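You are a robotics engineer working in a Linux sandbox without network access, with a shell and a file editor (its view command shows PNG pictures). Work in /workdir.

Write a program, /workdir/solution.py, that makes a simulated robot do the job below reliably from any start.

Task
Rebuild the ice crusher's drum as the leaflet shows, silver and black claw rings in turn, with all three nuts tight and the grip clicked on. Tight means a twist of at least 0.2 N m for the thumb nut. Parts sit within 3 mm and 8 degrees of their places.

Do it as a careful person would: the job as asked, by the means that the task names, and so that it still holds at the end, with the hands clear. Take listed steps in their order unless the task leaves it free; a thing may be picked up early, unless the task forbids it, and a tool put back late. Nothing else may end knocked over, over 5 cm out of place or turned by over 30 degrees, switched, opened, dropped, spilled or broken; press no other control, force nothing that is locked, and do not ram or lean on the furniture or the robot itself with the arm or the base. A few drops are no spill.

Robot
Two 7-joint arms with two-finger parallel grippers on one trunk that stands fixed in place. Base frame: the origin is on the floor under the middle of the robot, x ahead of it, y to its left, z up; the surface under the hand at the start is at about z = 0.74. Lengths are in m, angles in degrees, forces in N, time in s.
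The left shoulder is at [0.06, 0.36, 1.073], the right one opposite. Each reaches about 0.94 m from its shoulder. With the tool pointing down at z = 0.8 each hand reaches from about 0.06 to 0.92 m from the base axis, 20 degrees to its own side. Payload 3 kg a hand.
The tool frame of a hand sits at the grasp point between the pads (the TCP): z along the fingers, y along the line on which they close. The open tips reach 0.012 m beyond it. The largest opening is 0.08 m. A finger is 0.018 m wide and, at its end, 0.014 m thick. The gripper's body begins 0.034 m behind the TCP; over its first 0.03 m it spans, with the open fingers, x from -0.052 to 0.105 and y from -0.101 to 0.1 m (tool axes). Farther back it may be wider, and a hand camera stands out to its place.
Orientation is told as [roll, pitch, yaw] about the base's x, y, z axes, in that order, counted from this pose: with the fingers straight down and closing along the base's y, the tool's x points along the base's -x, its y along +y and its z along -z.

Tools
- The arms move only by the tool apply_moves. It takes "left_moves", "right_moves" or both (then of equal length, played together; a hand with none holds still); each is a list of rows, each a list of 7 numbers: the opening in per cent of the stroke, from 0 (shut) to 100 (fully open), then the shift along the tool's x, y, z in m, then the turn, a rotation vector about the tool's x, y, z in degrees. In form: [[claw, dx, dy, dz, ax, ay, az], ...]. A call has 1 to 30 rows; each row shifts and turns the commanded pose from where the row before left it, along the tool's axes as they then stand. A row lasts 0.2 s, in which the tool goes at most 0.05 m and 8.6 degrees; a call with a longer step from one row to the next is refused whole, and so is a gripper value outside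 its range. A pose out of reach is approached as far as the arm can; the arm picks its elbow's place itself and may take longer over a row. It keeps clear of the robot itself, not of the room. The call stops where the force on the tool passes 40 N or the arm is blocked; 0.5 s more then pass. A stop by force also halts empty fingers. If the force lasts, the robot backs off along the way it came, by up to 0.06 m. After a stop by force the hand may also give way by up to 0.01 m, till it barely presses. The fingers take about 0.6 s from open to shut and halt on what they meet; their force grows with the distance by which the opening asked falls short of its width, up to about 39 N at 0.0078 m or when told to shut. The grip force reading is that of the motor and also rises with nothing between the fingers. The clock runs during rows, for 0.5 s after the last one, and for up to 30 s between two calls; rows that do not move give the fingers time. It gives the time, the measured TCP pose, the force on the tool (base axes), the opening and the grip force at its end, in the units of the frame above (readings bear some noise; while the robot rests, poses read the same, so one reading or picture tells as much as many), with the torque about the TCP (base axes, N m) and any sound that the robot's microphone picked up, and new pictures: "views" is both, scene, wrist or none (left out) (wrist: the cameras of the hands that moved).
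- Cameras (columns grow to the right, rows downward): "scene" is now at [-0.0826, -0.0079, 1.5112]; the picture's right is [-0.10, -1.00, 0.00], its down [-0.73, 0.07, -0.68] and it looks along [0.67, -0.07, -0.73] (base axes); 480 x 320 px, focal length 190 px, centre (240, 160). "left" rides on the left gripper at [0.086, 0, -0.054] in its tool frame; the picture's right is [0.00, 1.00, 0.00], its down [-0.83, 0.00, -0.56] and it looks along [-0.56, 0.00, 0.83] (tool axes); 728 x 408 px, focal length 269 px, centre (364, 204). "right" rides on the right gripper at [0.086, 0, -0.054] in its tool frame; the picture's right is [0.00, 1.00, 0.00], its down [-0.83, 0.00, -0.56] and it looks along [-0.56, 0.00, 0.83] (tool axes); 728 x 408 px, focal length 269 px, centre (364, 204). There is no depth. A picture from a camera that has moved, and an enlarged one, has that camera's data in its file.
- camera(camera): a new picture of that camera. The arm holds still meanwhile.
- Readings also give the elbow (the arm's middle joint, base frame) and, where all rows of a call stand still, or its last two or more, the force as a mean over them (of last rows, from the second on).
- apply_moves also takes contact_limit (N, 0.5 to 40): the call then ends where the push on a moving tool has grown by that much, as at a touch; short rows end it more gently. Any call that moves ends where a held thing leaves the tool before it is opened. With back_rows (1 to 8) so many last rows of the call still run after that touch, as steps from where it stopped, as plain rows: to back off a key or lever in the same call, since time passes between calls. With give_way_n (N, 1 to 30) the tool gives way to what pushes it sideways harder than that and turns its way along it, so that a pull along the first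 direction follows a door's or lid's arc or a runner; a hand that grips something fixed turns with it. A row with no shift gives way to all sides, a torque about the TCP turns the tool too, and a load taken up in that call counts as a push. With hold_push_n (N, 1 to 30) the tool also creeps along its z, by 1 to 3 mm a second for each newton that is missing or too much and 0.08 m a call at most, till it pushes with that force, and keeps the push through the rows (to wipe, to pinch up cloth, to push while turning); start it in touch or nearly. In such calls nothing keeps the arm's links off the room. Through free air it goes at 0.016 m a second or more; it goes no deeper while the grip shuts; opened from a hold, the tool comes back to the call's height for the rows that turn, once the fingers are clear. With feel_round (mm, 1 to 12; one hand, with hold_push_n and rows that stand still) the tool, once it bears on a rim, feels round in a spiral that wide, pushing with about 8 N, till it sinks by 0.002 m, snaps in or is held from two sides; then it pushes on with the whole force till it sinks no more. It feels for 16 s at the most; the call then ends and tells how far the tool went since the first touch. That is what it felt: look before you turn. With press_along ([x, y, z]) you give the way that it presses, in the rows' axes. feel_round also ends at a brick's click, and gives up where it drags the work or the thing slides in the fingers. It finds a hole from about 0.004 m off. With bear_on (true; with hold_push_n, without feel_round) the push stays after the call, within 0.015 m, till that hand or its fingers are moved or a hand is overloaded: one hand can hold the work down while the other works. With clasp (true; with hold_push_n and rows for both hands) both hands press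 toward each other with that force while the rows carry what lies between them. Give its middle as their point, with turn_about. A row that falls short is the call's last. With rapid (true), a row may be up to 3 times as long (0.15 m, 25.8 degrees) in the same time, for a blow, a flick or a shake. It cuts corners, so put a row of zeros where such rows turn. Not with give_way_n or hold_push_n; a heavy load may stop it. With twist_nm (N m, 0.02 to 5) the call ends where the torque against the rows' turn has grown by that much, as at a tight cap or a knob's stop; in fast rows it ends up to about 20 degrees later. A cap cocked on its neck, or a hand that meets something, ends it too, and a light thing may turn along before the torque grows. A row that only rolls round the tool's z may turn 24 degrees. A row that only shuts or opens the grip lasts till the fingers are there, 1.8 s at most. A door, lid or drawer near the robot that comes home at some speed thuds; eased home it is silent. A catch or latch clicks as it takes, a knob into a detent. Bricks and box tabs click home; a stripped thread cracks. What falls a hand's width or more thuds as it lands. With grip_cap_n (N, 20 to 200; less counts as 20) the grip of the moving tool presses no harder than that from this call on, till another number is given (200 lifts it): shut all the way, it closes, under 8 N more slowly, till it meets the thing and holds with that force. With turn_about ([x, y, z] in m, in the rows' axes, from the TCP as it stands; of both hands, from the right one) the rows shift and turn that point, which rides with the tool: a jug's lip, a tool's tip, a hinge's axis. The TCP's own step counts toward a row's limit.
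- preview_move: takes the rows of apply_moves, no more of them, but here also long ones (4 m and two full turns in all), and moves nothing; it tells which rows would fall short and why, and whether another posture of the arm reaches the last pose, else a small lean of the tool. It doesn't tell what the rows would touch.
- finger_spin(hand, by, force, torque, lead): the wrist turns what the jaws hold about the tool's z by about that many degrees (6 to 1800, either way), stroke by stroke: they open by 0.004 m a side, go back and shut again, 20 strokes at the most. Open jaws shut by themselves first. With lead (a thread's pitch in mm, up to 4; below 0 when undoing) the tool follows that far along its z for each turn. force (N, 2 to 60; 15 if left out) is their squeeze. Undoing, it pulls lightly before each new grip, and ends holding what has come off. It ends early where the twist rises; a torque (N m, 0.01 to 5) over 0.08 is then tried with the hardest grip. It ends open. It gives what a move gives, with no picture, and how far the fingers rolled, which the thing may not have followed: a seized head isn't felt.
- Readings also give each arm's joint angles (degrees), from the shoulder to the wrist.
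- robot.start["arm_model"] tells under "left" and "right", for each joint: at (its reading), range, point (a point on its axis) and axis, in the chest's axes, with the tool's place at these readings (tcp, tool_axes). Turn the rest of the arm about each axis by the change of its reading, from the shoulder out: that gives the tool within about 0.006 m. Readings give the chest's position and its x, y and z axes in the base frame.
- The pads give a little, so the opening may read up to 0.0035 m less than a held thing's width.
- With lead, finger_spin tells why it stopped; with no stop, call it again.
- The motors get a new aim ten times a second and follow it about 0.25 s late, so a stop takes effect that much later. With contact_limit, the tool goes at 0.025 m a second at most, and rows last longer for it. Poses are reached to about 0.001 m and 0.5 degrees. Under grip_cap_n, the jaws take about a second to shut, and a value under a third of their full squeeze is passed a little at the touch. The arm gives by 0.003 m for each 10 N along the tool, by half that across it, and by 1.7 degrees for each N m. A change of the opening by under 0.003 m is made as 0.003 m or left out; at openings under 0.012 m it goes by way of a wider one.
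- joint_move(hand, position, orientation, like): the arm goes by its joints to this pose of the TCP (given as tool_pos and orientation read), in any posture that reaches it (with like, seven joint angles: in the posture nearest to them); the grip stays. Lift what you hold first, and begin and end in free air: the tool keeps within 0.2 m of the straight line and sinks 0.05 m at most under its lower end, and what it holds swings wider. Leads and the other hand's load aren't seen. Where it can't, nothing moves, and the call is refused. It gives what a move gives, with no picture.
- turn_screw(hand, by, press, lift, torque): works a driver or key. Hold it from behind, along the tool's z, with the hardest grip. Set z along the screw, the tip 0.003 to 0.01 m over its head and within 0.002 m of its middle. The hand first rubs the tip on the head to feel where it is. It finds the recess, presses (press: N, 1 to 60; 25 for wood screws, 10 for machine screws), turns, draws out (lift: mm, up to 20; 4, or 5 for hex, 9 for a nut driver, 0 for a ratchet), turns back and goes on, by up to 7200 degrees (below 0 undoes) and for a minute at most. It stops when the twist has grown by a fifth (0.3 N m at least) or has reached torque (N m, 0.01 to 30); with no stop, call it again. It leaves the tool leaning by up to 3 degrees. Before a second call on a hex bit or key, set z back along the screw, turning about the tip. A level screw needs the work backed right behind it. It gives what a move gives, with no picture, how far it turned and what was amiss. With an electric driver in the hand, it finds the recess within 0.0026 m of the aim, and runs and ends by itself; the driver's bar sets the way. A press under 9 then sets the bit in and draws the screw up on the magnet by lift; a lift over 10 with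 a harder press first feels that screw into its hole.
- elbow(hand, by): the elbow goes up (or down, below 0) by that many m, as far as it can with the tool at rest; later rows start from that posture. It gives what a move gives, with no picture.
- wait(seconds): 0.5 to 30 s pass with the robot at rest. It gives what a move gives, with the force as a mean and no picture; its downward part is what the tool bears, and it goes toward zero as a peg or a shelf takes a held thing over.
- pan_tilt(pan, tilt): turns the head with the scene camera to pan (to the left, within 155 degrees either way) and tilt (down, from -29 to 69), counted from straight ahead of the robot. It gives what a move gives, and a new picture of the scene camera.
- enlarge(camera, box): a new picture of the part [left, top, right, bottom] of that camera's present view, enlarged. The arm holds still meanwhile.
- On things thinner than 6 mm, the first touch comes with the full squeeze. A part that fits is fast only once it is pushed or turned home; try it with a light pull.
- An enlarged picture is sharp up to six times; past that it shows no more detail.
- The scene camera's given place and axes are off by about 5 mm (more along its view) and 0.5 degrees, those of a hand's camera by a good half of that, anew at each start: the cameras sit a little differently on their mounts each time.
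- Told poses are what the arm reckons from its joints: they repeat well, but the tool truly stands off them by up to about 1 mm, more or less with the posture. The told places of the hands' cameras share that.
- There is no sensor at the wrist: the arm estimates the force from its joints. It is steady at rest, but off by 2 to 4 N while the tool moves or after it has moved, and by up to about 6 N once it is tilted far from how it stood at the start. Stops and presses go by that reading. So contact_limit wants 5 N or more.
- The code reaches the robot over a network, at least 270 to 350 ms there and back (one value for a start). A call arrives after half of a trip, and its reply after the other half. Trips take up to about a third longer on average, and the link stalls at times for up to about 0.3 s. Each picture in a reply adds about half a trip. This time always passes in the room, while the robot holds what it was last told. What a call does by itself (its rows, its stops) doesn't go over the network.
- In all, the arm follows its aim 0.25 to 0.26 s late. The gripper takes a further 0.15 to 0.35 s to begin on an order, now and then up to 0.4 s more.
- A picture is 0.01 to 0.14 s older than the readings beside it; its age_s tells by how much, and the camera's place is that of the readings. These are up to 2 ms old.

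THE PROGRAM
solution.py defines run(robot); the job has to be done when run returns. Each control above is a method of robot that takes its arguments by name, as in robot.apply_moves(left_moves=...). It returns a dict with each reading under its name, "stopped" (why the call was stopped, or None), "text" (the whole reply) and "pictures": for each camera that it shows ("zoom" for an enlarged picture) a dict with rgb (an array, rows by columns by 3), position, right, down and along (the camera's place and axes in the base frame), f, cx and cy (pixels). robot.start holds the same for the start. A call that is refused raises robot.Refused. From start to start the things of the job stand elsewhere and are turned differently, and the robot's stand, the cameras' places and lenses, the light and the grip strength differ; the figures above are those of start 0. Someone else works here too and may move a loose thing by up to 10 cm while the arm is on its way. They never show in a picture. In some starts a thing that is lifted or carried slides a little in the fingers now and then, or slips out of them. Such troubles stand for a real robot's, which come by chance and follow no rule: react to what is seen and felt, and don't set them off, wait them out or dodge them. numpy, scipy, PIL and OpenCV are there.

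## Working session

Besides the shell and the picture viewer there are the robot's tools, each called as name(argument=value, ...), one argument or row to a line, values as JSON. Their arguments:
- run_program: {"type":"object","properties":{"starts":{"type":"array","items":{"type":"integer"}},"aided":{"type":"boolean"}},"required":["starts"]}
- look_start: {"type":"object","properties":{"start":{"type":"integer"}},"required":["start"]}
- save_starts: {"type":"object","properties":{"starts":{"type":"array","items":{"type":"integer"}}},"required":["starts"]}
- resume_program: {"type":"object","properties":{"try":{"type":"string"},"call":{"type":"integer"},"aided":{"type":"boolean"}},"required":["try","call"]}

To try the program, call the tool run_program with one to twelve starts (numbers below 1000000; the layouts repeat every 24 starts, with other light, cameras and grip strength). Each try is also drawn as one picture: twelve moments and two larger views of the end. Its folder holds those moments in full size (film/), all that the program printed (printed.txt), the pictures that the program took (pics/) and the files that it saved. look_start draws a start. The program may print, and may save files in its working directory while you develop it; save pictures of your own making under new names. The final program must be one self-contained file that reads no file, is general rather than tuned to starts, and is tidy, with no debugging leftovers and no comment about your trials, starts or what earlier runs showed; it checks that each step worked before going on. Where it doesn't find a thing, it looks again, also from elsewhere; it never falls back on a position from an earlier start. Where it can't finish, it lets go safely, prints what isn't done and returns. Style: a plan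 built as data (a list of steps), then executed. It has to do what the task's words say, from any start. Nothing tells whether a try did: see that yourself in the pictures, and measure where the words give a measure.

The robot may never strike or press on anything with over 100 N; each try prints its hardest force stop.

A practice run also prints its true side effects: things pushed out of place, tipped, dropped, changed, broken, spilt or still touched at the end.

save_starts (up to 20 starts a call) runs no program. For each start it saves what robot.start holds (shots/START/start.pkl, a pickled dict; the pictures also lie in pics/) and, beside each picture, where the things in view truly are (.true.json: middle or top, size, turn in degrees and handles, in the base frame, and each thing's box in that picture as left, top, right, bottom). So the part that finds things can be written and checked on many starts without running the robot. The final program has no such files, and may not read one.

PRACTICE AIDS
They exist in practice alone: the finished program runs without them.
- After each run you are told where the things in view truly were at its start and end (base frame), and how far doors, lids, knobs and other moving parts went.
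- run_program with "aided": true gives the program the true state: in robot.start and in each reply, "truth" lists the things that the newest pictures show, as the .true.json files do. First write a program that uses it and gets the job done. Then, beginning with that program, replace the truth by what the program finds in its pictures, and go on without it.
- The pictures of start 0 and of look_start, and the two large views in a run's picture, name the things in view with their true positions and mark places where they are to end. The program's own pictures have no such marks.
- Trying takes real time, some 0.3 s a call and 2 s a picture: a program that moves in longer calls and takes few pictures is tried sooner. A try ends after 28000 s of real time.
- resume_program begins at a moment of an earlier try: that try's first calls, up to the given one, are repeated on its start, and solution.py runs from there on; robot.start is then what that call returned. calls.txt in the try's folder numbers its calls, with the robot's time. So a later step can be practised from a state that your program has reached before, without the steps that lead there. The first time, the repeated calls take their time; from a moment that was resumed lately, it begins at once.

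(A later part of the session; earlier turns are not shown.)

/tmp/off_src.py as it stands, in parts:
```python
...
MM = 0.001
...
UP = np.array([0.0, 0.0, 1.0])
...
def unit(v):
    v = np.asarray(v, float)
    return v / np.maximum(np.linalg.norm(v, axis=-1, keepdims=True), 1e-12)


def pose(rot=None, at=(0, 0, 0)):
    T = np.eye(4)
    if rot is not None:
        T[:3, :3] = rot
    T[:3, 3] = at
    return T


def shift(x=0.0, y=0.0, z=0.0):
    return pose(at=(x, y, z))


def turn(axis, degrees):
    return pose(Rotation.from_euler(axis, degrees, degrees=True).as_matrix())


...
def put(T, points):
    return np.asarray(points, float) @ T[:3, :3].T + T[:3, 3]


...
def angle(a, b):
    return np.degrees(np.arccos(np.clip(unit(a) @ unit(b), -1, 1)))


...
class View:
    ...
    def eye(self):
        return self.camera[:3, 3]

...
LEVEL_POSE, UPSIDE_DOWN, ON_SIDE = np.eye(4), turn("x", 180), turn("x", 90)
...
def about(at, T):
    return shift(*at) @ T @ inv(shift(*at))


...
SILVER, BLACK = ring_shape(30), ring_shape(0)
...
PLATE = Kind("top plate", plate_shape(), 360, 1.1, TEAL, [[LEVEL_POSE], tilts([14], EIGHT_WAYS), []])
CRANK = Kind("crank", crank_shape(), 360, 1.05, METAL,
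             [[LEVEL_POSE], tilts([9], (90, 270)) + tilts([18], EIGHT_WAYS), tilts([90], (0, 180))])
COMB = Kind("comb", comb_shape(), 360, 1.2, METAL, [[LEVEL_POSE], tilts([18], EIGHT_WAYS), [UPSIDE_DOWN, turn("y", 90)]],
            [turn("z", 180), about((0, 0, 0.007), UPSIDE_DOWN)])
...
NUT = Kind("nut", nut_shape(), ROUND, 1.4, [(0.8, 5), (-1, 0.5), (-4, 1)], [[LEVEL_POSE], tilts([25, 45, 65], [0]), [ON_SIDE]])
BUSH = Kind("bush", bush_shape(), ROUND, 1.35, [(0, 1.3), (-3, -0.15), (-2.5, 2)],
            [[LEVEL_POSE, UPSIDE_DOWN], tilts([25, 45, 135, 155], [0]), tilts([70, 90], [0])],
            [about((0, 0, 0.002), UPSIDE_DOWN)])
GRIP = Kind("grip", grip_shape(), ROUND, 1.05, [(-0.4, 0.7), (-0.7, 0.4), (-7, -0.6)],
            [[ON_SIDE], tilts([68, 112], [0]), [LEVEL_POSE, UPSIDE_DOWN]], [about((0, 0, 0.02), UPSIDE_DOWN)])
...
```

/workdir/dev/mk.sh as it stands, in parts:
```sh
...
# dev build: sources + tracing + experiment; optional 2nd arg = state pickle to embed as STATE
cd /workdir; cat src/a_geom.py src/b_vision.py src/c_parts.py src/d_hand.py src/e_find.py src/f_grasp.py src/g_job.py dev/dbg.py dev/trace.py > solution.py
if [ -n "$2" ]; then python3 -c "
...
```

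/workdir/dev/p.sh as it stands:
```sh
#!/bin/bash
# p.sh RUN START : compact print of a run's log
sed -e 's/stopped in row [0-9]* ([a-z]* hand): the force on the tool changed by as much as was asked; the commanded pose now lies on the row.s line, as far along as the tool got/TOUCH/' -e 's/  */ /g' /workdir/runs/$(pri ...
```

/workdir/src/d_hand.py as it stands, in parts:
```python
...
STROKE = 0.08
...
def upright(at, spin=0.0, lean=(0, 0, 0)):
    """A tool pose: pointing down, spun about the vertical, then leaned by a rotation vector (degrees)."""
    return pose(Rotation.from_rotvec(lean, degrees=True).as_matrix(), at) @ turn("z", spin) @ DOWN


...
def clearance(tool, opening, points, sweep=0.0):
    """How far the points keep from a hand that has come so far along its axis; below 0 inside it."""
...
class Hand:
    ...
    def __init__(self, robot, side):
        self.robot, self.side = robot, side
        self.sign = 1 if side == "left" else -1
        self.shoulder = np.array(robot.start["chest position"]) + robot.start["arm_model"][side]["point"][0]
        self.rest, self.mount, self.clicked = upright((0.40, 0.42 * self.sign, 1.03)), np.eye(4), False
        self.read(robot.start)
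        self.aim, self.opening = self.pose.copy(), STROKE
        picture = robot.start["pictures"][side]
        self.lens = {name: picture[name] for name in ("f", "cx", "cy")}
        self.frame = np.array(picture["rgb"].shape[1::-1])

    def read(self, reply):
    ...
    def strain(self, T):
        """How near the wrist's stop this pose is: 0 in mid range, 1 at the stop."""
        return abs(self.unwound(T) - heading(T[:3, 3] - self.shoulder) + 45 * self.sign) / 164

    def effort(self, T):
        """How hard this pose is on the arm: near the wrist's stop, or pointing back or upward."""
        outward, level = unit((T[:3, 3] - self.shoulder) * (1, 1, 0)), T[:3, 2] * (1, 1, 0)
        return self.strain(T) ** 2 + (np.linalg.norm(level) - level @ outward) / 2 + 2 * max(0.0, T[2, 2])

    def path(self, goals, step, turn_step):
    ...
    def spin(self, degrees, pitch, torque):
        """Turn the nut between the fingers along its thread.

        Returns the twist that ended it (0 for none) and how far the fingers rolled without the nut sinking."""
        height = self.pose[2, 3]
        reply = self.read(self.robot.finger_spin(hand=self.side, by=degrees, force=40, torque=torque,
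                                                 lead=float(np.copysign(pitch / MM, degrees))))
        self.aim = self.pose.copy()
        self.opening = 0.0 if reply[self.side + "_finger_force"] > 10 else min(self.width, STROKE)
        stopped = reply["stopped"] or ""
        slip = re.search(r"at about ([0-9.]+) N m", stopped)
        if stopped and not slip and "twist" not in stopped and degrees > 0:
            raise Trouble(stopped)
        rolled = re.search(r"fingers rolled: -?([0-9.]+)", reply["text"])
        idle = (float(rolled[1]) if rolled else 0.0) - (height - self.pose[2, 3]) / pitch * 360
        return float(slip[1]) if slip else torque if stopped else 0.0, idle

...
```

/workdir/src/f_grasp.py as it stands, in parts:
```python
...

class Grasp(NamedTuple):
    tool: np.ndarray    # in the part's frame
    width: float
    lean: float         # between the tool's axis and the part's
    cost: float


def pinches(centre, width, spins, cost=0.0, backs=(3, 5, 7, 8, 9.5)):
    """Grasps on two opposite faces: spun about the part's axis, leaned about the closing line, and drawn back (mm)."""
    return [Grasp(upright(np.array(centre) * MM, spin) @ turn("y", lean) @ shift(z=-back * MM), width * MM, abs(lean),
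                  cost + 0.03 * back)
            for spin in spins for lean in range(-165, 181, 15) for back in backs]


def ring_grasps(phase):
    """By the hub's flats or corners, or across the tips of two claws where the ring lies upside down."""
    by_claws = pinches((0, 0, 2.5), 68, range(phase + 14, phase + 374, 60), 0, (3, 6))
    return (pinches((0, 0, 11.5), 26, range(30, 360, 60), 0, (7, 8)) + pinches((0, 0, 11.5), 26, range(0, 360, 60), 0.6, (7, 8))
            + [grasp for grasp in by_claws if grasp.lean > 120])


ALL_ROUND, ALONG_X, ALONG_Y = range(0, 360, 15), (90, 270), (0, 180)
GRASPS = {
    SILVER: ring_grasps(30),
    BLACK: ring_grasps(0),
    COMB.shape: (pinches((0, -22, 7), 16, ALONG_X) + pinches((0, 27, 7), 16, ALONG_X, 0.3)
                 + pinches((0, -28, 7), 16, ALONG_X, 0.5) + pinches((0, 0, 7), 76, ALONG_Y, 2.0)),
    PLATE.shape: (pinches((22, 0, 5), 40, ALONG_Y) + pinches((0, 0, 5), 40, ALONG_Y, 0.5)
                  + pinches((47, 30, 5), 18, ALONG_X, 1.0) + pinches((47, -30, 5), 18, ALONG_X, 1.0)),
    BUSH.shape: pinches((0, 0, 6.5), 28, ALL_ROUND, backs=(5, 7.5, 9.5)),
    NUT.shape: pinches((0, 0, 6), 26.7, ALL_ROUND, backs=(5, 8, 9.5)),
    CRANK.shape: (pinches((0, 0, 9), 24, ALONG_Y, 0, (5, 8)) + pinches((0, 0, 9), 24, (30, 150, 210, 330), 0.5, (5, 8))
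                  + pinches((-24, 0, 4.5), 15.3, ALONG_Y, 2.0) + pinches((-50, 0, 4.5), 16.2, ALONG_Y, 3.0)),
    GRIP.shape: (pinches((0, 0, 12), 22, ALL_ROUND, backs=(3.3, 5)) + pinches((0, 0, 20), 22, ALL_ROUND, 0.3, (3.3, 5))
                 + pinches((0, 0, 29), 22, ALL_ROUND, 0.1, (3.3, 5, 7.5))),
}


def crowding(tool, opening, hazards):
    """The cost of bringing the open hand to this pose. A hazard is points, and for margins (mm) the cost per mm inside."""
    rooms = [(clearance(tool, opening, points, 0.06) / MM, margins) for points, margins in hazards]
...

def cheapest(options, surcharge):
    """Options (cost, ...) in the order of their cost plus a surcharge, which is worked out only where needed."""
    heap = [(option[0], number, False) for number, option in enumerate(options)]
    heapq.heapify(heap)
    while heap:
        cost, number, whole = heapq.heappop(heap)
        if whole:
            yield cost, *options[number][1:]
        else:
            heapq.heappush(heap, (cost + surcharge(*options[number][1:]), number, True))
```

View /workdir/dev/m.png

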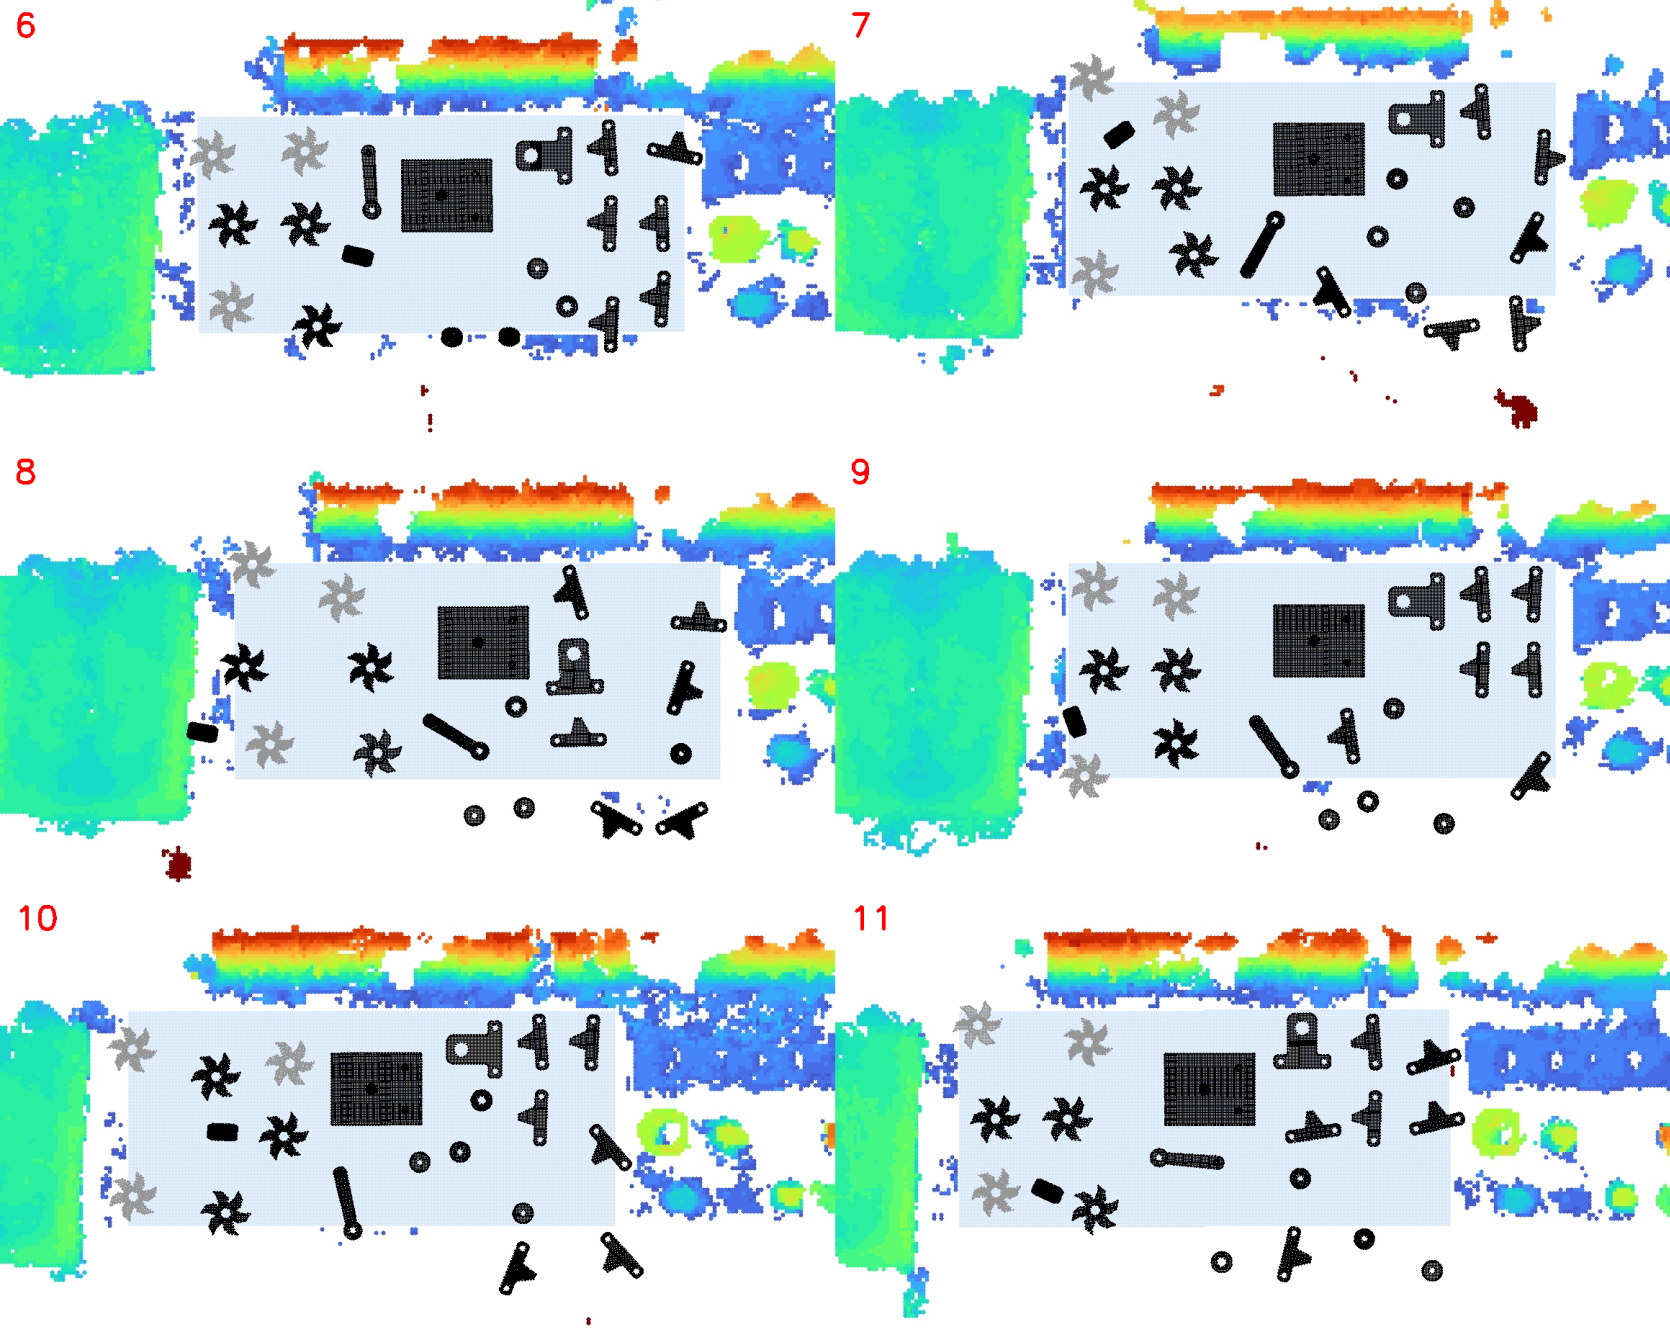

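```bash
cd /workdir && python3 - <<'E'
p='src/d_hand.py'; s=open(p).read()
s=s.replace('''        self.rest, self.mount, self.clicked = upright((0.40, 0.42 * self.sign, 1.03)), np.eye(4), False
''','''        self.rest, self.mount, self.clicked = upright((0.40, 0.42 * self.sign, 1.03)), np.eye(4), False
        self.load = self.base = None    # the held part, in the tool's frame; the base as this hand sees it
''')
s=s.replace('''    def effort(self, T):
        """How hard this pose is on the arm: near the wrist's stop, or pointing back or upward."""
        outward, level = unit((T[:3, 3] - self.shoulder) * (1, 1, 0)), T[:3, 2] * (1, 1, 0)
        return self.strain(T) ** 2 + (np.linalg.norm(level) - level @ outward) / 2 + 2 * max(0.0, T[2, 2])
''','''    def stretch(self, T):
        """How near the end of the arm's reach this pose is: 0 well within it, 1 at the end."""
        return max(0.0, np.linalg.norm(put(T, (0, 0, -0.21)) - self.shoulder) - 0.77) / 0.038

    def effort(self, T):
        """How hard this pose is on the arm: near the wrist's stop, stretched, or pointing back or upward."""
        outward, level = unit((T[:3, 3] - self.shoulder) * (1, 1, 0)), T[:3, 2] * (1, 1, 0)
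        backward = (np.linalg.norm(level) - level @ outward) / 2 + 2 * max(0.0, T[2, 2])
        return self.strain(T) ** 2 + self.stretch(T) ** 2 + backward
''')
open(p,'w').write(s)

p='src/f_grasp.py'; s=open(p).read()
s=s[:s.index('class Grasp')]+'''class Grasp(NamedTuple):
    tool: np.ndarray    # in the part's frame
    width: float
    lean: float         # between the tool's axis and the part's
    cost: float
    skews: tuple        # by how much the hand may come in turned; the part swings into line as the fingers shut


def pinches(centre, width, spins, cost=0.0, backs=(3, 5, 7, 8, 9.5), skews=(), frame=LEVEL_POSE):
    """Grasps on two opposite faces: spun about the frame's axis, leaned about the closing line, and drawn back (mm)."""
    tools = [(shift(*np.array(centre) * MM) @ frame @ upright((0, 0, 0), spin) @ turn("y", lean) @ shift(z=-back * MM), back)
             for spin in spins for lean in range(-165, 181, 15) for back in backs]
    return [Grasp(tool, width * MM, round(angle(tool[:3, 2], -UP)), cost + 0.03 * back, (0, *skews)) for tool, back in tools]


def ring_grasps(phase):
    """By the hub's flats or corners, or across the tips of two claws."""
    return (pinches((0, 0, 11.5), 26, range(30, 360, 60), 0, (7, 8)) + pinches((0, 0, 11.5), 26, range(0, 360, 60), 0.6, (7, 8))
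            + pinches((0, 0, 2.5), 68, range(phase + 14, phase + 374, 60), 3.0, (6, 10)))


ALL_ROUND, ALONG_X, ALONG_Y = range(0, 360, 15), (90, 270), (0, 180)
SLIGHT, WIDE = (-15, 15), (-15, 15, -30, 30, -42, 42)
GRASPS = {
    SILVER: ring_grasps(30),
    BLACK: ring_grasps(0),
    COMB.shape: [grasp for x, y, width, spins, cost, skews in (
        (0, -22, 16, ALONG_X, 0.0, SLIGHT), (0, 27, 16, ALONG_X, 0.3, SLIGHT), (0, -28, 16, ALONG_X, 0.5, WIDE[:4]),
        (0, 33, 16, ALONG_X, 1.5, WIDE[:4]), (0, -34, 16, ALONG_X, 1.5, WIDE[:4]),
        (0, 0, 76, ALONG_Y, 2.0, ()), (-5, 0, 76, ALONG_Y, 2.5, ()), (5, 0, 76, ALONG_Y, 2.5, ()))
        for grasp in pinches((x, y, 7), width, spins, cost, (3, 5, 7, 8, 9.5, 12), skews)],
    PLATE.shape: (pinches((22, 0, 5), 40, ALONG_Y, skews=SLIGHT) + pinches((0, 0, 5), 40, ALONG_Y, 0.5, skews=SLIGHT)
                  + pinches((47, 30, 5), 18, ALONG_X, 1.0, skews=SLIGHT) + pinches((47, -30, 5), 18, ALONG_X, 1.0, skews=SLIGHT)),
    BUSH.shape: pinches((0, 0, 6.5), 28, ALL_ROUND, backs=(5, 7.5, 9.5)),
    NUT.shape: (pinches((0, 0, 6), 26.7, ALL_ROUND, backs=(5, 8, 9.5))
                + pinches((0, 0, 6), 12, ALONG_Y, 1.0, (5, 9.5), SLIGHT, ON_SIDE)),
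    CRANK.shape: (pinches((0, 0, 9), 24, ALONG_Y, 0, (5, 8)) + pinches((0, 0, 9), 24, (30, 150, 210, 330), 0.5, (5, 8))
                  + pinches((0, 0, 9), 24, (45, 135, 225, 315), 1.0, (5, 8, 12))
                  + pinches((-24, 0, 4.5), 15.3, ALONG_Y, 2.0, skews=WIDE[:4])
                  + pinches((-50, 0, 4.5), 16.2, ALONG_Y, 3.0, skews=WIDE[:4])),
    GRIP.shape: (pinches((0, 0, 12), 22, ALL_ROUND, 0.0, (3.3, 5)) + pinches((0, 0, 29), 22, ALL_ROUND, 0.1, (3.3, 5, 7.5))
                 + pinches((0, 0, 20), 22, ALL_ROUND, 0.3, (3.3, 7.5), WIDE)
                 + pinches((0, 0, 6), 22, ALL_ROUND, 1.0, (3.3, 7.5), WIDE) + pinches((0, 0, 33), 22, ALL_ROUND, 1.0, (7.5,), WIDE)
                 + pinches((0, 0, 20), 40, ALONG_Y, 1.0, (3.3, 7.5, 11), WIDE[:4], ON_SIDE)),
}


class Choice(NamedTuple):
    """A way to take a part, and where it goes from there: home, over to the other hand, or aside."""
    part: Part
    hand: Hand
    grasp: Grasp
    skew: float
    play: float
    onward: str

    @property
    def tool(self):
        tool = self.part.pose @ self.grasp.tool
        return about(put(tool, (0, 0, 6 * MM)), turn("z", self.skew)) @ tool if self.skew else tool

    @property
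    def opening(self):
        skew = np.radians(abs(self.skew))
        return min(STROKE, (self.grasp.width + 0.018 * np.sin(skew)) / np.cos(skew) + self.play)


def crowding(tool, opening, hazards, most=np.inf):
    """The cost of bringing the open hand to this pose. A hazard is points, and for margins (mm) the cost per mm inside."""
    cost = 0.0
    for points, margins in hazards:
        room = clearance(tool, opening, points, 0.06) / MM if cost < most else np.inf
        cost += sum(weight * max(0.0, margin - room) for margin, weight in margins.items())
    return cost


'''+s[s.index('def cheapest'):]
open(p,'w').write(s)
E
grep -n "def clearance" -A12 src/d_hand.py
```

```text
40:def clearance(tool, opening, points, sweep=0.0):
41-    """How far the points keep from a hand that has come so far along its axis; below 0 inside it."""
42-    low, high = hand_boxes(opening)
43-    low = low - (0, 0, sweep)
44-    local = put(inv(tool), points)
45-    local = local[(np.abs(local - (0.026, 0, -0.1)) < (0.11, 0.135, 0.14 + sweep)).all(1)]
46-    if not len(local):
47-        return 0.03
48-    beyond = np.maximum(low - local[:, None], local[:, None] - high)
49-    return min(0.03, (np.linalg.norm(np.maximum(beyond, 0), axis=2) + np.minimum(beyond.max(2), 0)).min())
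50-
51-
52-def hand_points(opening):
```

```bash
cd /workdir && for s in 0 2 3 8; do echo == $s; dev/p.sh 20 $s 230 | grep -E "^ spin|nut: (r|l)" | sed -e 's/fingers rolled:/R/; s/strokes:/S/; s/stopped: the twist at the wrist rose to the torque asked for/ROSE/; s/stopped: it turns too hard, or the strokes slip, at about/SLIP/' | cut -c1-120; done; echo; dev/p.sh 19 4 200 | grep -E "spin|roll" | head -40
```

```text
== 0
989s first rod nut: right at [ 453.5 -272.74 753.3 ] spin 61 [0.17 0.04] in part [ 0. 0. 14.] lean 0 open 39 crowd 0.0
 spin 1083s [738.1 -82.3 876.7] [-0.19, 0.2, -0.17] R 1060.0 S 7
 spin 1146s [738.2 -82. 874.4] [-0.13, -0.03, -0.17] R 900.0 S 6
 spin 1169s [738.6 -81.8 874.4] [0.04, -0.06, -0.05] R 18.0 S 2 ROSE
 spin 1203s [737.3 -81.8 874.5] [-0.03, 0.04, -0.15] R 450.0 S 4
1205s second rod nut: right at [ 601.51 -149.99 767. ] spin 68 [-0.06 0.18] in part [ 0. 0. 14.] lean 0 open 39 crowd 0.
 spin 1300s [677.2 -82.6 876.9] [0.06, 0.3, -0.11] R 1060.0 S 7
 spin 1362s [677.2 -82.5 874.3] [-0.11, 0.09, -0.24] R 910.0 S 6
 spin 1386s [677.2 -83. 874.6] [-0.05, 0.1, -0.17] R 32.0 S 2 ROSE
 spin 1418s [677.5 -82.5 874.6] [0.12, 0.19, -0.25] R 270.0 S 4 SLIP 0.57 N m
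1586s thumb nut: right at [ 456.74 -121.2 754.27] spin 70 [0.02 0.11] in part [ 0. 0. 14.] lean 0 open 39 crowd 0.0
 spin 1676s [707.9 -35.4 909.1] [0.11, 0.13, -0.16] R 1060.0 S 7
 spin 1738s [707.7 -35.6 906.1] [-0.2, 0.09, -0.15] R 900.0 S 6
 spin 1764s [707.9 -35.8 905.2] [-0.06, 0.21, -0.04] R 136.0 S 3 ROSE
 spin 1807s [708.2 -35. 905.3] [0.02, -0.07, -0.12] R 450.0 S 4
== 2
748s first rod nut: right at [ 480.3 -104.63 752.19] spin 72 [0.13 0.08] in part [ 0. 0. 14.] lean 0 open 39 crowd 0.0
 spin 836s [738.6 17.6 876.5] [-0.03, 0.05, 0.05] R 1050.0 S 7
 spin 901s [738.1 18. 873.3] [-0.09, -0.01, 0.16] R 900.0 S 6
 spin 924s [738.6 16.9 873.4] [-0.21, 0.19, 0.23] R 37.0 S 2 ROSE
 spin 954s [738.3 16.8 873.4] [-0.19, -0.08, 0.08] R 229.0 S 4 SLIP 0.60 N m
956s second rod nut: right at [452.55 -13.37 752.54] spin 73 [-0.17 0.16] in part [ 0. 0. 14.] lean 0 open 39 crowd 0.0
 spin 1052s [678.5 17.8 875.9] [-0.06, -0.03, 0.11] R 1060.0 S 7
 spin 1115s [678.6 16.9 873.9] [-0.1, 0.24, 0.07] R 900.0 S 6
 spin 1139s [678.5 17.4 873.6] [0.01, 0.08, 0.17] R 27.0 S 2 ROSE
 spin 1173s [678.6 16.7 873.1] [0.04, 0.1, 0.05] R 450.0 S 4
== 3
856s first rod nut: right at [548.5 -97.76 765.59] spin 59 [0.18 0.12] in part [ 0. 0. 14.] lean 0 open 39 crowd 0.0
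 spin 948s [738.9 -32.9 875.4] [-0.02, -0.17, -0.01] R 1040.0 S 7
 spin 1012s [739. -32.7 871.9] [-0.07, -0.06, -0.08] R 900.0 S 6
 spin 1036s [739.1 -33.1 872. ] [-0.07, -0.15, -0.06] R 32.0 S 2 ROSE
 spin 1069s [739.3 -31.9 872.4] [0.09, -0.14, 0.04] R 450.0 S 4
1071s second rod nut: right at [462.02 -94.21 753.06] spin 74 [0.28 0.06] in part [ 0. 0. 14.] lean 0 open 39 crowd 0.0
 spin 1177s [679.1 -31.5 874.8] [-0.02, 0.0, 0.02] R 1070.0 S 7
 spin 1240s [679.9 -33.5 873.1] [-0.2, -0.23, 0.06] R 645.0 S 6
 spin 1267s [678.8 -32.7 872.7] [0.08, -0.15, 0.14] R 196.0 S 3 ROSE
 spin 1307s [679.4 -32.9 872.2] [-0.04, -0.26, 0.0] R 335.0 S 5 SLIP 0.45 N m
 spin 1394s [679. -31.7 873.9] [-0.02, -0.17, -0.09] R 115.0 S 5 ROSE
 spin 1429s [679.2 -31. 873.4] [-0.04, -0.13, 0.06] R 450.0 S 4
1816s thumb nut: right at [ 460.05 -148.4 752.88] spin 72 [0.04 0.12] in part [ 0. 0. 14.] lean 0 open 39 crowd 0.0
 spin 1920s [708.9 16. 907.5] [0.2, -0.01, 0.02] R 1050.0 S 7
 spin 1983s [709. 15.5 903.9] [-0.24, -0.29, 0.08] R 900.0 S 6
 spin 2008s [709.2 15.6 903. ] [-0.12, -0.05, 0.04] R 135.0 S 3 ROSE
 spin 2052s [708.9 14.4 903.2] [0.14, 0.0, 0.16] R 450.0 S 4
== 8
678s first rod nut: right at [466.99 -79.39 755.78] spin 93 [-0.05 -0.01] in part [ 0. 0. 14.] lean 0 open 39 crowd 0.0
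 spin 767s [ 738.2 -131.7 875.3] [-0.07, -0.07, -0.12] R 1070.0 S 7
 spin 848s [ 737.4 -132.1 876.5] [0.17, -0.16, 0.0] R 720.0 S 5
 spin 886s [ 737.5 -132.4 875.2] [0.0, 0.0, -0.1] R 327.0 S 4 ROSE
 spin 899s [ 737.5 -132.5 875.2] [0.03, -0.1, -0.07] R 1.0 S 2 ROSE
 spin 953s [ 737.7 -132.6 878.4] [-0.08, -0.01, -0.06] R -720.0 S 5
 spin 1032s [ 737.7 -132.9 873.5] [-0.03, -0.1, -0.18] R 684.0 S 7 ROSE
 spin 1066s [ 737.7 -132.5 873. ] [0.11, -0.17, -0.11] R 450.0 S 4
1068s second rod nut: right at [ 553.11 -365.71 765.47] spin 36 [-0.21 0.15] in part [ 0. 0. 14.] lean 0 open 39 crowd 0
 spin 1154s [ 677.1 -132.9 875. ] [0.23, -0.08, -0.18] R 1050.0 S 7
 spin 1218s [ 677. -133. 871.7] [0.06, -0.12, 0.01] R 900.0 S 6
 spin 1254s [ 677. -132.5 871.7] [-0.01, -0.01, -0.2] R 184.0 S 4 ROSE
 spin 1284s [ 676.3 -132.5 870.2] [0.08, -0.1, 0.03] R 188.0 S 4 ROSE
1309s thumb nut: right at [ 477.77 -148.46 755.81] spin -7 [-0.12 -0.08] in part [ 0. 0. 14.] lean 0 open 34 crowd 0.1
 spin 1398s [707.6 -84.8 910.4] [0.05, -0.12, -0.09] R 1050.0 S 7
 spin 1463s [707.8 -84.8 905.6] [0.05, 0.06, 0.06] R 900.0 S 6
 spin 1508s [707.5 -85.2 904.8] [0.0, -0.03, -0.2] R 364.0 S 5 ROSE
 spin 1543s [707.5 -84.8 905.1] [-0.1, -0.1, -0.18] R 450.0 S 4
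 spin 1574s [707.1 -84.7 904.4] [-0.06, 0.24, -0.16] R 1.0 S 2 ROSE
 spin 1619s [707.7 -84.9 904.9] [-0.05, -0.09, -0.2] R 450.0 S 4

 spin 1222s [678. -84.8 874. ] [-0.28, 0.11, -0.09] fingers rolled: 2.0 strokes: 2 stopped: the twist at the wrist rose to the torque asked for
 spin 1234s [677.9 -84.9 873.9] [-0.22, 0.08, -0.2] fingers rolled: 2.0 strokes: 2 stopped: the twist at the wrist rose to the torque asked for
 spin 1247s [677.7 -85. 873.8] [-0.14, 0.08, -0.17] fingers rolled: 2.0 strokes: 2 stopped: the twist at the wrist rose to the torque asked for
 spin 1260s [677.5 -84.7 873.7] [0.02, 0.02, -0.11] fingers rolled: 1.0 strokes: 2 stopped: the twist at the wrist rose to the torque asked for
 spin 1274s [677. -84.5 873.8] [-0.14, 0.06, -0.11] fingers rolled: 17.0 strokes: 2 stopped: the twist at the wrist rose to the torque asked for
 spin 1333s [678.1 -83.1 873.6] [0.01, 0.15, -0.05] fingers rolled: 720.0 strokes: 6
 spin 1384s [677.5 -83.8 873.8] [0.12, 0.06, -0.1] fingers rolled: 504.0 strokes: 6 stopped: it turns too hard, or the strokes slip, at about 0.54 N m
```

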